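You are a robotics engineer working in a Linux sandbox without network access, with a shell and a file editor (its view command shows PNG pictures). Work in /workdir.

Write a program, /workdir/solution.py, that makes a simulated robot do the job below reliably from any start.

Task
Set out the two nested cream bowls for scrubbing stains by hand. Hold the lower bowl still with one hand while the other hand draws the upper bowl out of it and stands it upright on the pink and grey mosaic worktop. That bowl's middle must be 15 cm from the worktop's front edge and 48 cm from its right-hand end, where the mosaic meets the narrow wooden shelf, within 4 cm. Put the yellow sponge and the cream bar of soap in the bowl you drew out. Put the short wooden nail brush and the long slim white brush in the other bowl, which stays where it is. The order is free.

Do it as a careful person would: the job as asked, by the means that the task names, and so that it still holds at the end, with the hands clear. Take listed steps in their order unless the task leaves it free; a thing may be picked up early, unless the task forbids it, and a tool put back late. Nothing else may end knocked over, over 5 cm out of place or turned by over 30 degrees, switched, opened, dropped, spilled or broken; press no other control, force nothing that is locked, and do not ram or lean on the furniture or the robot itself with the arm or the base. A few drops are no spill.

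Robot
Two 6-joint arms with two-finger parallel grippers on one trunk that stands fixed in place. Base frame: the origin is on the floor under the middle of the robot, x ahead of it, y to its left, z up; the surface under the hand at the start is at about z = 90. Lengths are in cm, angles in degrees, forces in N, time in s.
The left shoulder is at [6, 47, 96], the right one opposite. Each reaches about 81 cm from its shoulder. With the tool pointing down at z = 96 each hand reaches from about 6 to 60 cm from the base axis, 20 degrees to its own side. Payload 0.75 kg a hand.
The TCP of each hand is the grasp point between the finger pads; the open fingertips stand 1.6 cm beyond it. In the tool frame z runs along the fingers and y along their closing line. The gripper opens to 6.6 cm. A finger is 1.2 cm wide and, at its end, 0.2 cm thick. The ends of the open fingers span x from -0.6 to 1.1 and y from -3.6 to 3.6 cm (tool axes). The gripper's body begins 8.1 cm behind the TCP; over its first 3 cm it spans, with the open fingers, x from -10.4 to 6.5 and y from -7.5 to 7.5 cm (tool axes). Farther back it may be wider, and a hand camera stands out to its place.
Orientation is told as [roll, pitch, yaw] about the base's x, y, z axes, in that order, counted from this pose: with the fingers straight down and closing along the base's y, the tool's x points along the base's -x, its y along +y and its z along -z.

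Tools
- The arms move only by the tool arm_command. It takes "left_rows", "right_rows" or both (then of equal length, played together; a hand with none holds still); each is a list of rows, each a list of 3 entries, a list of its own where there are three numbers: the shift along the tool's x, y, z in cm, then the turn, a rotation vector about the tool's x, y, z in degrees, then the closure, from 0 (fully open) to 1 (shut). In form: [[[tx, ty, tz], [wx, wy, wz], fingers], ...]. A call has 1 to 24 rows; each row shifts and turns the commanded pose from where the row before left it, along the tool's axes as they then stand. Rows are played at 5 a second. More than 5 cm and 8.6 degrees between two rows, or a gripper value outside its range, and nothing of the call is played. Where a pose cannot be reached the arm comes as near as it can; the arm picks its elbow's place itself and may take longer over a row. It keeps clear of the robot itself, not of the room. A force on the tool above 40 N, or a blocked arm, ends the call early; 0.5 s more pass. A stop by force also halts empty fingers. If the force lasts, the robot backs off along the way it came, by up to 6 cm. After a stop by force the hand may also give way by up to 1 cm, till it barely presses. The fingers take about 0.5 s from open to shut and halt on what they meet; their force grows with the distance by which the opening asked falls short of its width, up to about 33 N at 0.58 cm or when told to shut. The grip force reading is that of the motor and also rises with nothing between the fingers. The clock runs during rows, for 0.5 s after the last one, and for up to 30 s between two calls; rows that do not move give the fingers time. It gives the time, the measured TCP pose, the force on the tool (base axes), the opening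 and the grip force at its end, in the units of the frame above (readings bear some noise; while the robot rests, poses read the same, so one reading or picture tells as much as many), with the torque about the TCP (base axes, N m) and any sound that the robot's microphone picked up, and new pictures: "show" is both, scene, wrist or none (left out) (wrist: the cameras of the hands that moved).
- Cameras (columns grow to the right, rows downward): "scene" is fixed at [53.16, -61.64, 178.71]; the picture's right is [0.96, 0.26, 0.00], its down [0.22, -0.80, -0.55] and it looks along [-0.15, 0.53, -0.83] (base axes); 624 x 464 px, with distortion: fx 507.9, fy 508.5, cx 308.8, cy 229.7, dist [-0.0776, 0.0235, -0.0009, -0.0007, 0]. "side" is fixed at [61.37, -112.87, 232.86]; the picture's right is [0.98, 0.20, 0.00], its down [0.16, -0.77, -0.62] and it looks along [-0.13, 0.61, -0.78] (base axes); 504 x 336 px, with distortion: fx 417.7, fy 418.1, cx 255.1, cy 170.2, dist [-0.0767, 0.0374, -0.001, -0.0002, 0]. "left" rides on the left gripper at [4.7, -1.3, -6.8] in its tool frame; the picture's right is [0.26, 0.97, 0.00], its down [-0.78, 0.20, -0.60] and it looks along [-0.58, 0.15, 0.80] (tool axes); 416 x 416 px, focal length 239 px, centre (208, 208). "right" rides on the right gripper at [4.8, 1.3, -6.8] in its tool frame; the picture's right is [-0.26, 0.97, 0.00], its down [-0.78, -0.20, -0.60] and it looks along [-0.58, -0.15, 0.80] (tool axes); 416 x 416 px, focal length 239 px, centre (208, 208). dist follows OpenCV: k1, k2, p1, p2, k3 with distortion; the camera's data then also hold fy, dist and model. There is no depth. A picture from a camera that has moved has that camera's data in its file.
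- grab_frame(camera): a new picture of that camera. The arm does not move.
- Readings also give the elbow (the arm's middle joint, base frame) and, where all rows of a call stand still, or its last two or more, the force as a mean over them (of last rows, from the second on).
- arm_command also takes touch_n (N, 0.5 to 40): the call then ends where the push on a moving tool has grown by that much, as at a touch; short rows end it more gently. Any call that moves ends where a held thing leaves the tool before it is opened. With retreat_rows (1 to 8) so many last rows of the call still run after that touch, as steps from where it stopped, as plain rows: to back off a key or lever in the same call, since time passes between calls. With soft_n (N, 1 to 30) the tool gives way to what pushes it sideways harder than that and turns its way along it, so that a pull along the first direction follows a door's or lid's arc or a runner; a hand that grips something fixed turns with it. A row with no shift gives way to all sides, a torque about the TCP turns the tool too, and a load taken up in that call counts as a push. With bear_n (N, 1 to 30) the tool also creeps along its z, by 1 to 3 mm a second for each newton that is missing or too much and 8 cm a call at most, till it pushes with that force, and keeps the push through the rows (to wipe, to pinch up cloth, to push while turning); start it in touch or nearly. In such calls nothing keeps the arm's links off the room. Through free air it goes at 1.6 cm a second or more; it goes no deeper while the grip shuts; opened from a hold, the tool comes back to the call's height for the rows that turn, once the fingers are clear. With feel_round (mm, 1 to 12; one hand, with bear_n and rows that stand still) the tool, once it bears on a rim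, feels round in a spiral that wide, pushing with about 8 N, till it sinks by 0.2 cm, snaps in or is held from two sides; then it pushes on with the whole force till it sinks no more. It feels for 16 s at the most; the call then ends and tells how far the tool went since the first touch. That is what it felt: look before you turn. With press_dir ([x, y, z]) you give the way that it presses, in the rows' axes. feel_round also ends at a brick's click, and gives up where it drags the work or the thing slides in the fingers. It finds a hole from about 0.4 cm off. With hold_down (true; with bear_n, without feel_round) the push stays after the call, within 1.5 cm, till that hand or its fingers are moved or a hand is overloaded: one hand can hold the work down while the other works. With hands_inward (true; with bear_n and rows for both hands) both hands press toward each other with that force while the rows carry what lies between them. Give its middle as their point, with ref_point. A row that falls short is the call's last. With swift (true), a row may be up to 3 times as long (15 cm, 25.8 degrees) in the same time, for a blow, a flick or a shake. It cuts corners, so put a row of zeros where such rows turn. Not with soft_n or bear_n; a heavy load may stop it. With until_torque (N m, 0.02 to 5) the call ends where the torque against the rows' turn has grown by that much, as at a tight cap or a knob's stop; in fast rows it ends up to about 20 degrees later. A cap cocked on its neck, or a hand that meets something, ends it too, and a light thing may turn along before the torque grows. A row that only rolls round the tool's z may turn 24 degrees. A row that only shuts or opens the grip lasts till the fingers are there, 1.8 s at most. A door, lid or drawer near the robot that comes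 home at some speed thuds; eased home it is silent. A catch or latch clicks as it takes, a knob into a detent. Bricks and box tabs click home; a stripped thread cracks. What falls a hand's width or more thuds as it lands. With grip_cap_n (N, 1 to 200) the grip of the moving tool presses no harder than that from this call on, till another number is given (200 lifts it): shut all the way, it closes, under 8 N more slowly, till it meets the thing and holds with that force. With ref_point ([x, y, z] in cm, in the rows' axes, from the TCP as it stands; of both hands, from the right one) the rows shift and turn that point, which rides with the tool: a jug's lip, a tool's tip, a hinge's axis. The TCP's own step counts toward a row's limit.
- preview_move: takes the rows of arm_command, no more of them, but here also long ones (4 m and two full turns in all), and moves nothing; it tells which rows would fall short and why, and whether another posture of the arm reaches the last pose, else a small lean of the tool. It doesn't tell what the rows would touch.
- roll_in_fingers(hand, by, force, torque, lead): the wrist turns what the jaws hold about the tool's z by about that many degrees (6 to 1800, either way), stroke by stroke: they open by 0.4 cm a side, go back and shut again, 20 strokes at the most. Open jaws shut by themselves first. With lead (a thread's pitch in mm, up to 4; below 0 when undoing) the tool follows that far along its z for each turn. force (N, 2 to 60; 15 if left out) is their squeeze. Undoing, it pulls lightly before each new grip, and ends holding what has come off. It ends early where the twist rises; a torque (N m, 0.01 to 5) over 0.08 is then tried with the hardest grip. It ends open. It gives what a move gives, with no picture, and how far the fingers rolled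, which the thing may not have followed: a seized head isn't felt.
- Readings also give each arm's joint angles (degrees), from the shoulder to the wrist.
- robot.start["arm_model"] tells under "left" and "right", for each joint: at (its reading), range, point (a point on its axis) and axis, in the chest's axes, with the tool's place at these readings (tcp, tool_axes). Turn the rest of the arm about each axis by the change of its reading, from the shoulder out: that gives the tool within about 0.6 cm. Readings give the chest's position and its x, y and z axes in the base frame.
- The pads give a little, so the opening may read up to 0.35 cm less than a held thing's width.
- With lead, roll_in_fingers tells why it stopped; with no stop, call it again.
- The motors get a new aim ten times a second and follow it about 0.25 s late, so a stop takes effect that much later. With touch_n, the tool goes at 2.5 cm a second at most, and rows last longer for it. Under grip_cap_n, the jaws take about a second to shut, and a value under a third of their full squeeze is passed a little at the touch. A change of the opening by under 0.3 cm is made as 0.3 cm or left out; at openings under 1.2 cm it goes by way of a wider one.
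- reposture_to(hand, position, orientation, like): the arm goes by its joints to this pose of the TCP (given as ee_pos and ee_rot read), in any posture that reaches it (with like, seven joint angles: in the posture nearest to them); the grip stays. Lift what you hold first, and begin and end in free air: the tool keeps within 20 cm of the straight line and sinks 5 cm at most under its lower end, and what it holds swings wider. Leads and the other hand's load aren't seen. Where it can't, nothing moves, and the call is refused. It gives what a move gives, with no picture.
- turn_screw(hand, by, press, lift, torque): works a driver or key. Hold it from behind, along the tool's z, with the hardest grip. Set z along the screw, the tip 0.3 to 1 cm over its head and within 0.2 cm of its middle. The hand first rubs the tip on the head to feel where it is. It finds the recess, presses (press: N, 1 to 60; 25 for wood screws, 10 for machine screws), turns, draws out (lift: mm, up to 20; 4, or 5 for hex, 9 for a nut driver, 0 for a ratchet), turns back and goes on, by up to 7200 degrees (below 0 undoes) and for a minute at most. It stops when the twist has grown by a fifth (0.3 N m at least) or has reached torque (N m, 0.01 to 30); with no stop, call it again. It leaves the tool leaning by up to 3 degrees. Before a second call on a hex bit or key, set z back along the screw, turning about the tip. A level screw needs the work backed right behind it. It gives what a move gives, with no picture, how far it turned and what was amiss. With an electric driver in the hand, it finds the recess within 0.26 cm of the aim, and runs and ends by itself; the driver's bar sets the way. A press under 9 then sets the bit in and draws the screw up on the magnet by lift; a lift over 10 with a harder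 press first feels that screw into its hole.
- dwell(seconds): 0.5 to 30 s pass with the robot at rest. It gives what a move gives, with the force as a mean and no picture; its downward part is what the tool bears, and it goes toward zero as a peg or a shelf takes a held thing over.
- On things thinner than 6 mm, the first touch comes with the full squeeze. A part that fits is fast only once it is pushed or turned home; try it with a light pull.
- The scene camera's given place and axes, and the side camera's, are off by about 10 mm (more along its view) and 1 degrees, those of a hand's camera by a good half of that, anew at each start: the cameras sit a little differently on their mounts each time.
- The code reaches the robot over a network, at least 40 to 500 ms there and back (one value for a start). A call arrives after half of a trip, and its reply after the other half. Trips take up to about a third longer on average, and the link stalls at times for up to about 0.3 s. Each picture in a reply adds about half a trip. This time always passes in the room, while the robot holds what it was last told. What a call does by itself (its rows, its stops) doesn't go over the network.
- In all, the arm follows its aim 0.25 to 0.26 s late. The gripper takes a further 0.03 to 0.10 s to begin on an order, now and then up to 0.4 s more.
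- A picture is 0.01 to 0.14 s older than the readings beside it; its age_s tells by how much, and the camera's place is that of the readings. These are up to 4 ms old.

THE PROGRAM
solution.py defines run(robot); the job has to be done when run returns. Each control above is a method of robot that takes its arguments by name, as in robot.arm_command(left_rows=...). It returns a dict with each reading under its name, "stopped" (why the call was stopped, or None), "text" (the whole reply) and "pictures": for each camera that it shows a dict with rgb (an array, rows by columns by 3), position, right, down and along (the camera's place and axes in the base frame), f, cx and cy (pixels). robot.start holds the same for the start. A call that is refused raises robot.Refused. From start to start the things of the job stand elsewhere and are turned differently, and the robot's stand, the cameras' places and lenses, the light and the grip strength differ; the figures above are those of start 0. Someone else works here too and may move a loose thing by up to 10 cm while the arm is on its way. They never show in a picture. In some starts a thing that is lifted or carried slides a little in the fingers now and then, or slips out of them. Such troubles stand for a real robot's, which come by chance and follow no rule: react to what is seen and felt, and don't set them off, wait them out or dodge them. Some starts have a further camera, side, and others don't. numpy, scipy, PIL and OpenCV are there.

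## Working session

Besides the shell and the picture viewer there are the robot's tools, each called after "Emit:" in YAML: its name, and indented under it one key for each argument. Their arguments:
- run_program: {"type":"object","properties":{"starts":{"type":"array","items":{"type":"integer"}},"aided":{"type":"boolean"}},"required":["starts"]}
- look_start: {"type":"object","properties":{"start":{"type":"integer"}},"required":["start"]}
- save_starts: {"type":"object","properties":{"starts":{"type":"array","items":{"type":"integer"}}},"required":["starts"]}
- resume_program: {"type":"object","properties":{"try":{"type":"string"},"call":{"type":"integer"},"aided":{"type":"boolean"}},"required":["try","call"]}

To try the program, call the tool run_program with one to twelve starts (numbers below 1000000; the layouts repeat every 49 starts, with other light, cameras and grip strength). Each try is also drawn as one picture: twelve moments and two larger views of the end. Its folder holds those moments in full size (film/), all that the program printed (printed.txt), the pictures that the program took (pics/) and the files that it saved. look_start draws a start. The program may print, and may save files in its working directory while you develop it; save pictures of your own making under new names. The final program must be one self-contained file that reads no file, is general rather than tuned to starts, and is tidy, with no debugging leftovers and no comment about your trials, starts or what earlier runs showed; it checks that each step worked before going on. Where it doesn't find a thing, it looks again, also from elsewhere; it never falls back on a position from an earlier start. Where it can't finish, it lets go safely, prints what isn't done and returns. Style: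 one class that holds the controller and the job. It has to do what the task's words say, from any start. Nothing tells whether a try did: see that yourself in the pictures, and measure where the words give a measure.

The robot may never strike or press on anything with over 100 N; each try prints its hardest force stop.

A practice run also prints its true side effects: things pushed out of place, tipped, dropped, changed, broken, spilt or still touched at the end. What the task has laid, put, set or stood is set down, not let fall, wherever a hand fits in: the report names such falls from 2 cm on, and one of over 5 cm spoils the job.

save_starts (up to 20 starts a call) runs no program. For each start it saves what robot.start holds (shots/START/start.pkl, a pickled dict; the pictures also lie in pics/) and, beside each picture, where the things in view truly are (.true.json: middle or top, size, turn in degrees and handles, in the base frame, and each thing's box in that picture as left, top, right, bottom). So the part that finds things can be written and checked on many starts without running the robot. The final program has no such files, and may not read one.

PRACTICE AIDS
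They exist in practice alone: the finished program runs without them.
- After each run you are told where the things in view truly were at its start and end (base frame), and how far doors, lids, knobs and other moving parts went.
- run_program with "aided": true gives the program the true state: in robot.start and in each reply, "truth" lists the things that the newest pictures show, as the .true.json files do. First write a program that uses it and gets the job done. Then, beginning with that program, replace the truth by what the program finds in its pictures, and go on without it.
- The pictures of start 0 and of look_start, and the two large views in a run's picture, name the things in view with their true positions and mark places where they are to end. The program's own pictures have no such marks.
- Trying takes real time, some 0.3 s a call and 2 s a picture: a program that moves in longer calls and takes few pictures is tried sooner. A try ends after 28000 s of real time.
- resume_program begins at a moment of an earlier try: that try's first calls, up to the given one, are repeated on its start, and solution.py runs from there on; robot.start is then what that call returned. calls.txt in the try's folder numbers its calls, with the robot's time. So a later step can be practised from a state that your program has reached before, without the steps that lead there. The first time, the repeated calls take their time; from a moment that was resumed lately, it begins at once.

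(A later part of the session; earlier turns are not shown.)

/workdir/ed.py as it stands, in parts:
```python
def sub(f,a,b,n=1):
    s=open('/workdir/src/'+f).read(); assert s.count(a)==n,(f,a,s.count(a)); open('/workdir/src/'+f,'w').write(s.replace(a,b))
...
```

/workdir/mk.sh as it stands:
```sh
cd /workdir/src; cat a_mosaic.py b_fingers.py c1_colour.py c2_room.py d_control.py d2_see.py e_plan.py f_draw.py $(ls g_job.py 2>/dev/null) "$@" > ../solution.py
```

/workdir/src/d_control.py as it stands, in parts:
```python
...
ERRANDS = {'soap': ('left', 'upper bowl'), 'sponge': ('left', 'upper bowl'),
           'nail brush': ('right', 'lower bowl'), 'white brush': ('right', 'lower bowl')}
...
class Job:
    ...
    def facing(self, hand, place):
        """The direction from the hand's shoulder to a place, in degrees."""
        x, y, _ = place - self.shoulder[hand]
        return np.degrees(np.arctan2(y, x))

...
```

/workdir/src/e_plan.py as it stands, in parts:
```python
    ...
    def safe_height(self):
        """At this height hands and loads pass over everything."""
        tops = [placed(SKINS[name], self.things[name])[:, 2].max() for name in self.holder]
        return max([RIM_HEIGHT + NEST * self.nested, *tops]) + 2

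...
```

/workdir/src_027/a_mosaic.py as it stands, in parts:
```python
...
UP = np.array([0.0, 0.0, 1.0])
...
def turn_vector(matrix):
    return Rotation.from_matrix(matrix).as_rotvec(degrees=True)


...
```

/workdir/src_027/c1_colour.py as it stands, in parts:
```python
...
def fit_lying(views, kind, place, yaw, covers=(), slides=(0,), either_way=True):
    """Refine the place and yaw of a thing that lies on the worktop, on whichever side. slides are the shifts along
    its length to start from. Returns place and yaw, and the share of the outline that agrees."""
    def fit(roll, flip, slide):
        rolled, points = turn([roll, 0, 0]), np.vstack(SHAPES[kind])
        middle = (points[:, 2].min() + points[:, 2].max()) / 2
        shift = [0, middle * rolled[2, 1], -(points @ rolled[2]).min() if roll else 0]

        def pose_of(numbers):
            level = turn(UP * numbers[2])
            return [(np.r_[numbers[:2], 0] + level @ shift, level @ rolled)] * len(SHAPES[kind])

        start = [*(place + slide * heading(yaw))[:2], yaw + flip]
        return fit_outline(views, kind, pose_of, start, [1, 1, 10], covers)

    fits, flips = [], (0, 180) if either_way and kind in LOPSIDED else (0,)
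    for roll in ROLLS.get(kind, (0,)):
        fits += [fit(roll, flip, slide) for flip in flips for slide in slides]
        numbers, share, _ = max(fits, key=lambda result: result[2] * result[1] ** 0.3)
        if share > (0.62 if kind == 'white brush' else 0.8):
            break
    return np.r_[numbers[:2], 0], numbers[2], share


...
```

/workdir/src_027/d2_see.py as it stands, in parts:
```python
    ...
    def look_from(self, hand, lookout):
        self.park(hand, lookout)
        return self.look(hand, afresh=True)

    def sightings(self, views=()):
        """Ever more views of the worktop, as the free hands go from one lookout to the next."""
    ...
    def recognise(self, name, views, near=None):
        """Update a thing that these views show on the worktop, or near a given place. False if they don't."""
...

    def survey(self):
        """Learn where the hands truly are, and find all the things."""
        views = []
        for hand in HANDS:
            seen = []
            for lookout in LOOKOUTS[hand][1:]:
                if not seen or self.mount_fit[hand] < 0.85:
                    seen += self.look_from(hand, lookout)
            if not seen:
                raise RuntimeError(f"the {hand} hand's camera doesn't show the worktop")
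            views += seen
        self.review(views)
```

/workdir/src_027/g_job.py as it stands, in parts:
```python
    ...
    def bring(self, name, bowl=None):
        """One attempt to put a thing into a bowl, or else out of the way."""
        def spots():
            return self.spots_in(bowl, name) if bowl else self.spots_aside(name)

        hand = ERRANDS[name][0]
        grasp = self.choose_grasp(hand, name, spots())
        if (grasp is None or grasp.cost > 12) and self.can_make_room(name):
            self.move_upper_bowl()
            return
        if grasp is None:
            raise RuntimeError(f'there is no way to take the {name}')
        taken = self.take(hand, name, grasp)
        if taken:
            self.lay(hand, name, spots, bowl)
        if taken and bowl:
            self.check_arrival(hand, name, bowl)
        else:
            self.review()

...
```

```bash
cd /workdir && cat src/x_dev.py; cat src/c2_room.py; cat dv.sh summ3.py ed.py
```

```text
import pickle
np.set_printoptions(precision=2,suppress=True,linewidth=220)
class Tap:
    """Development only: records every reply."""
    def __init__(s,robot): s.r=robot; s.start=robot.start; s.Refused=robot.Refused; s.log=[('start',{},robot.start)]
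    def __getattr__(s,n):
        def f(**k):
            r=getattr(s.r,n)(**k); s.log.append((n,k,r)); return r
        return f
TN={'sponge':('sponge',90),'soap':('soap bar',90),'nail brush':('nail brush',0),'white brush':('stain brush',90)}
def truth(j):
    T=getattr(j,'T',{}); j.T=T
    for _,_,r in j.robot.log[getattr(j,'Tn',0):]:
        L=r.get('truth',[])
        for t in L:
            if t['name']=='mosaic worktop' and 'o' not in T: T['o']=np.array([t['top'][0]-26,t['top'][1]-34,90])
        B=[t for t in L if t['name']=='cereal bowl']
        for t in B: T['lower bowl' if (t['centre']-T['o'])[2]<3.9 and (t['centre']-T['o'])[1]<41 else 'upper bowl']=(t['centre']-T['o'],0,t['tilt'])
        for n,(tn,dy) in TN.items():
            for t in L:
                if t['name']==tn: T[n]=(t['centre']-T['o'],t.get('yaw',0)+dy,t.get('tilt',0))
    j.Tn=len(j.robot.log); return T
def mid(j,n):
    p,A=j.things[n]; return p+A@[.8,0,1.4] if n=='sponge' else p+A[:,2]*(3.4 if n in BOWLS else SIZES[n][2]/2)
def cmp(j,n):
    T=truth(j)
    if n not in T or n not in j.things: return '%s %s'%(n,j.things[n][0] if n in j.things else None)
    c,y,t=T[n]; A=j.things[n][1]; per=360 if n=='white brush' else 180
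    if n in BOWLS: return '%s true %s t%d err %s lean %s'%(n[:5],c,t,mid(j,n)-c,np.degrees(A[:2,2]).round(1))
    return '%s true %s t%d err %s %.0f'%(n,c,t,(mid(j,n)-c)@turn(UP*y),(np.degrees(np.arctan2(A[1,0],A[0,0]))-y+per/2)%per-per/2)
OUT=[]
def say(j,*a): OUT.append(' '.join(map(str,(len(j.robot.log)-1,'%.0fs'%j.reply['clock'],*a))))
def hand(j,h): return '%s %s lag %s w %.2f'%(h[0],j.pose(h)[0],j.lag(h),j.width(h))
def trace(j,name):
    old=getattr(j,name)
    def f(*a,**k):
        r=old(*a,**k); names=[x for x in a if isinstance(x,str)]
        hs=[x for x in names if x in HANDS] or (HANDS if name.endswith(('_bowl','_rim')) else [])
        ns=[x for x in names if x in SHAPES]
        if name=='let_go': ns=[]
        if name.endswith('_bowl') and not ns or name=='find_bowls': ns=BOWLS
        if name=='review': ns=list(j.things); hs=[]
        say(j,name,*names,r if isinstance(r,(bool,np.bool_)) else '',*[hand(j,h) for h in hs],*['\n      '+cmp(j,n) for n in ns]); return r
    setattr(j,name,f)
_fl=fit_lying
def fit_lying(views,kind,*a,**k):
    r=_fl(views,kind,*a,**k)
    OUT.append('      f %s n%d %.2f'%(kind[:5],len(views),r[2]))
    return r
_se=search
def search(views,kind,*a,**k):
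    r=_se(views,kind,*a,**k); OUT.append('      s %s %.2f'%(kind[:5],r[0])); return r
def run(robot):
    j=Job(Tap(robot))
    for n in 'hold_lower_bowl grip_upper_bowl tip_upper_bowl pinch_lower_bowl carry_bowl review let_go watch watch_bowl take lay note_arrival shut_on feels_right'.split(): trace(j,n)
    lk=j.look
    def look(h,afresh=False):
        r=lk(h,afresh)
        if not r: say(j,'look',h,False)
        return r
    j.look=look
    try: go(j)
    except Exception:
        import traceback; OUT.append(''.join(l for l in traceback.format_exc().splitlines(True) if not l.startswith('    ') and ', in f' not in l)); print(OUT[-1][-150:])
    finally:
        S=['STOP %d %s %s'%(i,r.get('stopped'),[l[-70:] for l in r['text'].split('\n') if 'out of reach' in l]) for i,(n,k,r) in enumerate(j.robot.log) if r.get('stopped') or 'out of reach' in r.get('text','')]
        OUT.extend(S[:4]+['%d stops'%len(S)])
        pickle.dump(j.robot.log,open('log.pkl','wb')); open('dev.txt','w').write('\n'.join(OUT)+'\n')
def go(j): j.run()


# ---------------------------------------------------------------- room to move

SIZES = {'sponge': np.array([9.2, 5.95, 3.5]), 'soap': np.array([7.4, 4.6, 2.0]),
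         'nail brush': np.array([9.5, 3.6, 3.4]), 'white brush': np.array([15.6, 1.9, 2.6])}
# A bowl's inside as radius and height.
HOLLOW = np.array([[0, 0.95], [3.3, 1.05], [4.25, 1.5], [4.86, 2], [5.38, 2.5], [5.8, 3], [6.13, 3.5], [6.4, 4],
                   [6.8, 5], [7.05, 6.1], [RIM_RADIUS - WALL, RIM_HEIGHT], [RIM_RADIUS, RIM_HEIGHT]])
# Cuts through a finger: how far behind its tip, from and to which x, and how thick.
FINGER_CUTS = np.array([[0, -0.5, 0.5, 0.2], [2.6, -1.44, 1.0, 1.24], [5, -2.3, 1.5, 2.3], [7, -2.8, 2.0, 4.0],
                        [9.7, -2.8, 2.0, 4.2]])


def bowl_distances():
    """The distance from a bowl's wall, in steps of 0.05 over the radius and the height (from -8)."""
    wall = np.zeros((320, 480), np.uint8)
    section = (np.vstack([[0, 0], PROFILE, HOLLOW[::-1]]) + [0, 8]) * 20
    cv2.fillPoly(wall, [section.round().astype(np.int32)[:, ::-1]], 1)
    return (distance_transform_edt(1 - wall) - distance_transform_edt(wall)) / 20


def skin(kind):
    """Points spread over a thing's surface."""
    if kind in BOWLS:
        return BOWL[::3]
    if kind == 'white brush':
        x = np.arange(-7.8, 4, 0.3)
        line = np.column_stack([x, np.interp(x, *HANDLE.T[:2]), np.interp(x, *HANDLE.T[::2])])
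        handle = line[:, None] + [[0, -0.6, 0], [0, 0, -0.55], [0, 0.6, 0]]
        return np.vstack([handle.reshape(-1, 3), box_points(np.linspace(4, 7.8, 8), [-0.65, 0.65], [0.1, 2.0])])
    length, width, height = SIZES[kind]
    underside = box_points(np.linspace(-1, 1, 7) * (length / 2 - 1), np.linspace(-1, 1, 5) * (width / 2 - 0.3), [0])
    if kind == 'nail brush':
        return np.vstack([*SHAPES[kind], underside * [1.05, 0.85, 1]])
    return np.vstack([rounded_block(length, width, 0, height, 0.7, 0.25), underside])


BOWL_DISTANCES = bowl_distances()
SKINS = {name: skin(name) for name in (*BOWLS, *SIZES)}


@lru_cache
def gripper_points(width):
    """Points on a gripper that is this far open, in the frame of its fingertips."""
    behind = np.arange(0, 9.6, 0.5)
    low, high, thick = (np.interp(behind, FINGER_CUTS[:, 0], column)[:, None] for column in FINGER_CUTS.T[1:])
    across, outward = np.array([[0, 0.5, 1, 0, 1, 0, 0.25, 0.5, 0.75, 1], [0, 0, 0, 0.5, 0.5, 1, 1, 1, 1, 1]])
    x, y = low + across * (high - low), width / 2 + outward * thick
    finger = np.stack([x, y, 0 * x - behind[:, None]], -1).reshape(-1, 3)
    body = box_points(np.linspace(-10.8, 6.1, 10), np.linspace(-7.5, 7.5, 8), [-9.7, -12.7])
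    camera = box_points([2.4, 4.4, 6.4], [-3, -1, 1, 3], [-7.0])
    return np.vstack([finger, finger * [1, -1, 1], body, camera])


def distance(name, pose, points):
    """How far the points are from a thing; less than 0 inside it."""
    local = (points - pose[0]) @ pose[1]
    if name in BOWLS:
        radius, height = np.hypot(local[..., 0], local[..., 1]), local[..., 2] + 8
        return BOWL_DISTANCES[np.minimum(radius * 20, 319).astype(int), np.clip(height * 20, 0, 479).astype(int)]
    excess = abs(local - UP * SIZES[name][2] / 2) - SIZES[name] / 2
    return np.linalg.norm(np.maximum(excess, 0), axis=-1) + np.minimum(excess.max(-1), 0)


def top(name, pose, points):
    """The height of a level thing's upper surface at these points, or 0 beside it."""
    local = (points - pose[0]) @ pose[1]
    if name in BOWLS:
        radius = np.hypot(local[..., 0], local[..., 1])
        return (np.interp(radius, *HOLLOW.T) + pose[0][2]) * (radius < RIM_RADIUS + 0.1)
    return (SIZES[name][2] + pose[0][2]) * np.all(abs(local[..., :2]) < SIZES[name][:2] / 2 + 0.2, -1)
# dv.sh RUN [from-pattern]
awk -v p="$2" 'p==""||$0~p{on=1} on' runs/$1/dev.txt | tr -s ' ' | sed -z 's/ \n / | /g; s/\n / | /g; s/lean \[0. 0.\]//g; s/ -\?0\. \]/]/g' | cut -c1-${3:-230}
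"""summ3.py RUN...: short summary of dev logs"""
import sys,re,glob
for r in sys.argv[1:]:
  for d in sorted(glob.glob(f'runs/{r}*'),key=lambda d:int(d.split('start')[1])):
    try: T=open(d+'/dev.txt').read()
    except Exception: print(d,'no log'); continue
    L=T.split('\n'); bad=[' '.join(l.split()[:1]+l.split()[2:6]) for l in L if re.match(r'\d+ \d+s',l) and ' False' in l and 'shut_on' not in l]
    fin={}
    for l in L:
        m=re.match(r' +(lower|upper|sponge|soap|nail brush|white brush) true \[(.*?)\] t(\d+)',l)
        if m: fin[m.group(1)]=([float(x) for x in m.group(2).split()],int(m.group(3)))
    import numpy as np
    def rel(n,b):
        if n not in fin or b not in fin: return n[:5]+' ?'
        d=np.array(fin[n][0])-fin[b][0]; return '%s r%.1f z%.1f t%d'%(n[:5],np.hypot(*d[:2]),fin[n][0][2],fin[n][1])
    print(d[5:],'reviews',T.count(' review'),'goal %.1f'%np.hypot(*(np.array(fin['upper'][0][:2])-[15,48])) if 'upper' in fin else '',*[rel(*a) for a in(('soap','upper'),('sponge','upper'),('nail brush','lower'),('white brush','lower'))],L[-2],'TRACEBACK' if 'Traceback' in T else '',sep=' | ')
    if bad: print('    ',bad[:12])
def sub(f,a,b,n=1):
    s=open('/workdir/src/'+f).read(); assert s.count(a)==n,(f,a,s.count(a)); open('/workdir/src/'+f,'w').write(s.replace(a,b))
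def method(f,name,new):
    """Replace a method or function by name."""
    import re
    s=open('/workdir/src/'+f).read(); m=re.search(r'^( *)def %s\(.*?(?=^\1(?:def |# ---|@|class |[A-Z])|\Z)'%name,s,re.S|re.M); assert m,name
    tail=m.group(0)[len(m.group(0).rstrip('\n')):]
    open('/workdir/src/'+f,'w').write(s[:m.start()]+(new.strip('\n')+tail if new.strip() else '')+s[m.end():])
```

```bash
cd /workdir && cp -r src src_029 && python - <<'E'
from ed import *
sub('c1_colour.py',"result[2] * result[1] ** 0.3","result[2] * result[1] ** 0.7")
sub('d2_see.py','''    def survey(self):''','''    def inspect(self, hand, name):
        """Update a slim thing from close above it as well as from the lookouts, which tells its ends apart."""
        place, axes = self.things[name]
        yaw = (turn_vector(axes)[2] - self.facing(hand, place) + 90) % 180 - 90
        close = self.look_from(hand, (place + (self.safe_height() + 2) * UP, 0, yaw))
        self.recognise(name, next(self.sightings(close)), place)

    def survey(self):''')
sub('g_job.py','''        hand = ERRANDS[name][0]
        grasp =''','''        hand = ERRANDS[name][0]
        if name == 'white brush':
            self.inspect(hand, name)
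        grasp =''')
sub('x_dev.py',"take lay note_arrival","take lay inspect note_arrival")
E
sh mk.sh x_dev.py && python -c "import solution" && ls runs | tail -8
```

```text
028_start74
028_start81
029_start102
029_start120
029_start133
029_start53
029_start71
029_start84
```

Emit:
run_program:
  starts: [133,112,63,76,66,125]
  aided: true

```text
start 133: the program ran to its end; ended at 341 s after 233 calls; force stops 0; side effects: none; picture: runs/030_start133/film.png
truly, at the start (base frame, cm): cereal bowl middle [39.2, -1.0, 93.4], turned -90.0 degrees; cereal bowl middle [39.2, -1.0, 95.9], turned -108.0 degrees; mosaic worktop top [49.0, 4.0, 90.0], turned -90.0 degrees; nail brush middle [53.1, -16.4, 91.7], turned 96.0 degrees; stain brush middle [44.7, -26.7, 91.3], turned 90.0 degrees; sponge middle [51.0, 16.5, 91.4]; soap bar middle [36.3, 34.2, 91.0], turned 158.0 degrees; soap box lid middle [65.5, -41.2, 90.4], turned -90.0 degrees
truly, at the end (base frame, cm): cereal bowl middle [38.9, 0.3, 93.4], turned -100.0 degrees; cereal bowl middle [36.8, 18.7, 93.4], turned -111.0 degrees; mosaic worktop top [49.0, 4.0, 90.0], turned -90.0 degrees; nail brush middle [39.5, 0.1, 93.6], turned 45.0 degrees; stain brush middle [39.8, 4.4, 95.7], turned 134.0 degrees; sponge middle [36.6, 19.1, 95.2]
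truly, parts that move: tap lever turns from 0 (shut) to 90 (open) degrees: 0 at the start, 0 to 0 on the way, 0 at the end; tap spout turns from 0 (shut) to 40 (open) degrees: 0 at the start, 0 to 0 on the way, 0 at the end; worktop light switch turns from 0 (shut) to 12 (open) degrees: 0 at the start, 0 to 0 on the way, 0 at the end

start 112: the program ran to its end; ended at 499 s after 330 calls; force stops 0; side effects: none; picture: runs/030_start112/film.png
truly, at the start (base frame, cm): cereal bowl middle [48.3, 4.0, 93.4], turned -90.0 degrees; cereal bowl middle [48.3, 4.0, 95.9], turned -108.0 degrees; mosaic worktop top [59.0, 9.0, 90.0], turned -90.0 degrees; nail brush middle [57.6, -9.8, 91.7], turned 166.0 degrees; stain brush middle [46.8, -22.4, 91.3], turned 89.0 degrees; sponge middle [61.0, 21.5, 91.4]; soap bar middle [48.0, 40.9, 91.0], turned 96.0 degrees
truly, at the end (base frame, cm): cereal bowl middle [48.7, 5.4, 93.4], turned -88.0 degrees; cereal bowl middle [47.3, 24.0, 93.4], turned -103.0 degrees; mosaic worktop top [59.0, 9.0, 90.0], turned -90.0 degrees; nail brush middle [49.2, 4.8, 93.6], turned -137.0 degrees; stain brush middle [50.5, 8.9, 95.7], turned 113.0 degrees; sponge middle [47.3, 24.2, 95.3]; soap bar middle [47.3, 24.1, 92.8], turned 31.0 degrees
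truly, parts that move: washer start button slides from 0 (shut) to 2 (open) mm: -0 at the start, -0 to -0 on the way, -0 at the end; tap lever turns from 0 (shut) to 90 (open) degrees: 0 at the start, 0 to 0 on the way, 0 at the end; tap spout turns from 0 (shut) to 40 (open) degrees: 0 at the start, 0 to 0 on the way, 0 at the end

start 63: the program ran to its end; ended at 704 s after 390 calls; force stops 0; side effects: none; picture: runs/030_start63/film.png
truly, at the start (base frame, cm): cereal bowl middle [48.3, 4.0, 93.4], turned -90.0 degrees; cereal bowl middle [48.3, 4.0, 95.9], turned -108.0 degrees; mosaic worktop top [59.0, 9.0, 90.0], turned -90.0 degrees; nail brush middle [57.6, -9.8, 91.7], turned 166.0 degrees; stain brush middle [46.8, -22.4, 91.3], turned 89.0 degrees; sponge middle [61.0, 21.5, 91.4]; soap bar middle [48.0, 40.9, 91.0], turned 96.0 degrees
truly, at the end (base frame, cm): cereal bowl middle [48.2, 4.8, 93.4], turned -86.0 degrees; cereal bowl middle [41.9, 24.3, 93.4], turned -106.0 degrees; mosaic worktop top [59.0, 9.0, 90.0], turned -90.0 degrees; nail brush middle [48.7, 4.0, 93.7], turned -137.0 degrees; stain brush middle [50.0, 8.3, 95.7], turned 119.0 degrees; sponge middle [57.1, 19.2, 91.4]; soap bar middle [48.3, 41.0, 91.0], turned 95.0 degrees
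truly, parts that move: washer start button slides from 0 (shut) to 2 (open) mm: -0 at the start, -0 to -0 on the way, -0 at the end; tap lever turns from 0 (shut) to 90 (open) degrees: 0 at the start, 0 to 0 on the way, 0 at the end; tap spout turns from 0 (shut) to 40 (open) degrees: 0 at the start, 0 to 0 on the way, 0 at the end
Not done: the upper bowl is not in its place
Not done: the soap is not in the upper bowl
Not done: the sponge is not in the upper bowl

start 76: the program ran to its end; ended at 369 s after 251 calls; force stops 0; side effects: none; picture: runs/030_start76/film.png
truly, at the start (base frame, cm): cereal bowl middle [42.9, -1.0, 93.4], turned -90.0 degrees; cereal bowl middle [42.9, -1.0, 95.9], turned -108.0 degrees; mosaic worktop top [54.0, 4.0, 90.0], turned -90.0 degrees; nail brush middle [55.9, -2.6, 91.7], turned -94.0 degrees; stain brush middle [54.7, -24.2, 91.3], turned -39.0 degrees; sponge middle [56.0, 16.5, 91.4]; soap bar middle [35.3, 33.2, 91.0], turned 65.0 degrees
truly, at the end (base frame, cm): cereal bowl middle [42.9, -0.4, 93.4], turned -97.0 degrees; cereal bowl middle [41.0, 18.6, 93.4], turned -113.0 degrees; mosaic worktop top [54.0, 4.0, 90.0], turned -90.0 degrees; nail brush middle [42.4, -0.6, 93.5], turned -164.0 degrees; stain brush middle [43.8, -2.3, 96.8], turned 8.0 degrees; sponge middle [40.6, 17.2, 95.2]; soap bar middle [40.9, 18.7, 92.8], turned 104.0 degrees
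truly, parts that move: tap lever turns from 0 (shut) to 90 (open) degrees: 0 at the start, 0 to 0 on the way, 0 at the end; tap spout turns from 0 (shut) to 40 (open) degrees: 0 at the start, 0 to 0 on the way, 0 at the end

start 66: the program ran to its end; ended at 388 s after 219 calls; force stops 0; side effects: none; picture: runs/030_start66/film.png
truly, at the start (base frame, cm): cereal bowl middle [41.0, -6.0, 93.4], turned -90.0 degrees; cereal bowl middle [41.0, -6.0, 95.9], turned -108.0 degrees; mosaic worktop top [49.0, -1.0, 90.0], turned -90.0 degrees; nail brush middle [56.4, -24.4, 91.7], turned 40.0 degrees; stain brush middle [29.6, -27.9, 91.3], turned 92.0 degrees; sponge middle [51.0, 11.5, 91.4]; soap bar middle [37.6, 30.2, 91.0], turned 155.0 degrees
truly, at the end (base frame, cm): cereal bowl middle [41.2, -5.7, 93.4], turned -95.0 degrees; cereal bowl middle [36.7, 13.3, 93.4], turned -106.0 degrees; mosaic worktop top [49.0, -1.0, 90.0], turned -90.0 degrees; nail brush middle [41.6, -6.1, 93.6], turned 29.0 degrees; stain brush middle [43.3, -4.1, 96.1], turned 54.0 degrees; sponge middle [36.3, 13.0, 95.3]; soap bar middle [36.8, 13.2, 92.8], turned 31.0 degrees; soap box lid middle [65.5, -46.2, 90.4], turned -90.0 degrees
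truly, parts that move: tap lever turns from 0 (shut) to 90 (open) degrees: 0 at the start, 0 to 0 on the way, 0 at the end; tap spout turns from 0 (shut) to 40 (open) degrees: 0 at the start, 0 to 0 on the way, 0 at the end; worktop light switch turns from 0 (shut) to 12 (open) degrees: 0 at the start, 0 to 0 on the way, 0 at the end

start 125: the program ran to its end; ended at 373 s after 224 calls; force stops 0; side effects: none; picture: runs/030_start125/film.png
truly, at the start (base frame, cm): cereal bowl middle [42.9, -1.0, 93.4], turned -90.0 degrees; cereal bowl middle [42.9, -1.0, 95.9], turned -108.0 degrees; mosaic worktop top [54.0, 4.0, 90.0], turned -90.0 degrees; nail brush middle [55.9, -2.6, 91.7], turned -94.0 degrees; stain brush middle [54.7, -24.2, 91.3], turned -39.0 degrees; sponge middle [56.0, 16.5, 91.4]; soap bar middle [35.3, 33.2, 91.0], turned 65.0 degrees
truly, at the end (base frame, cm): cereal bowl middle [43.0, -0.7, 93.4], turned -93.0 degrees; cereal bowl middle [40.9, 18.5, 93.4], turned -111.0 degrees; mosaic worktop top [54.0, 4.0, 90.0], turned -90.0 degrees; nail brush middle [43.3, -1.3, 93.5], turned -103.0 degrees; stain brush middle [41.8, 3.5, 95.7], turned 158.0 degrees; sponge middle [40.9, 18.6, 95.2]; soap bar middle [40.9, 18.4, 92.8], turned 29.0 degrees
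```

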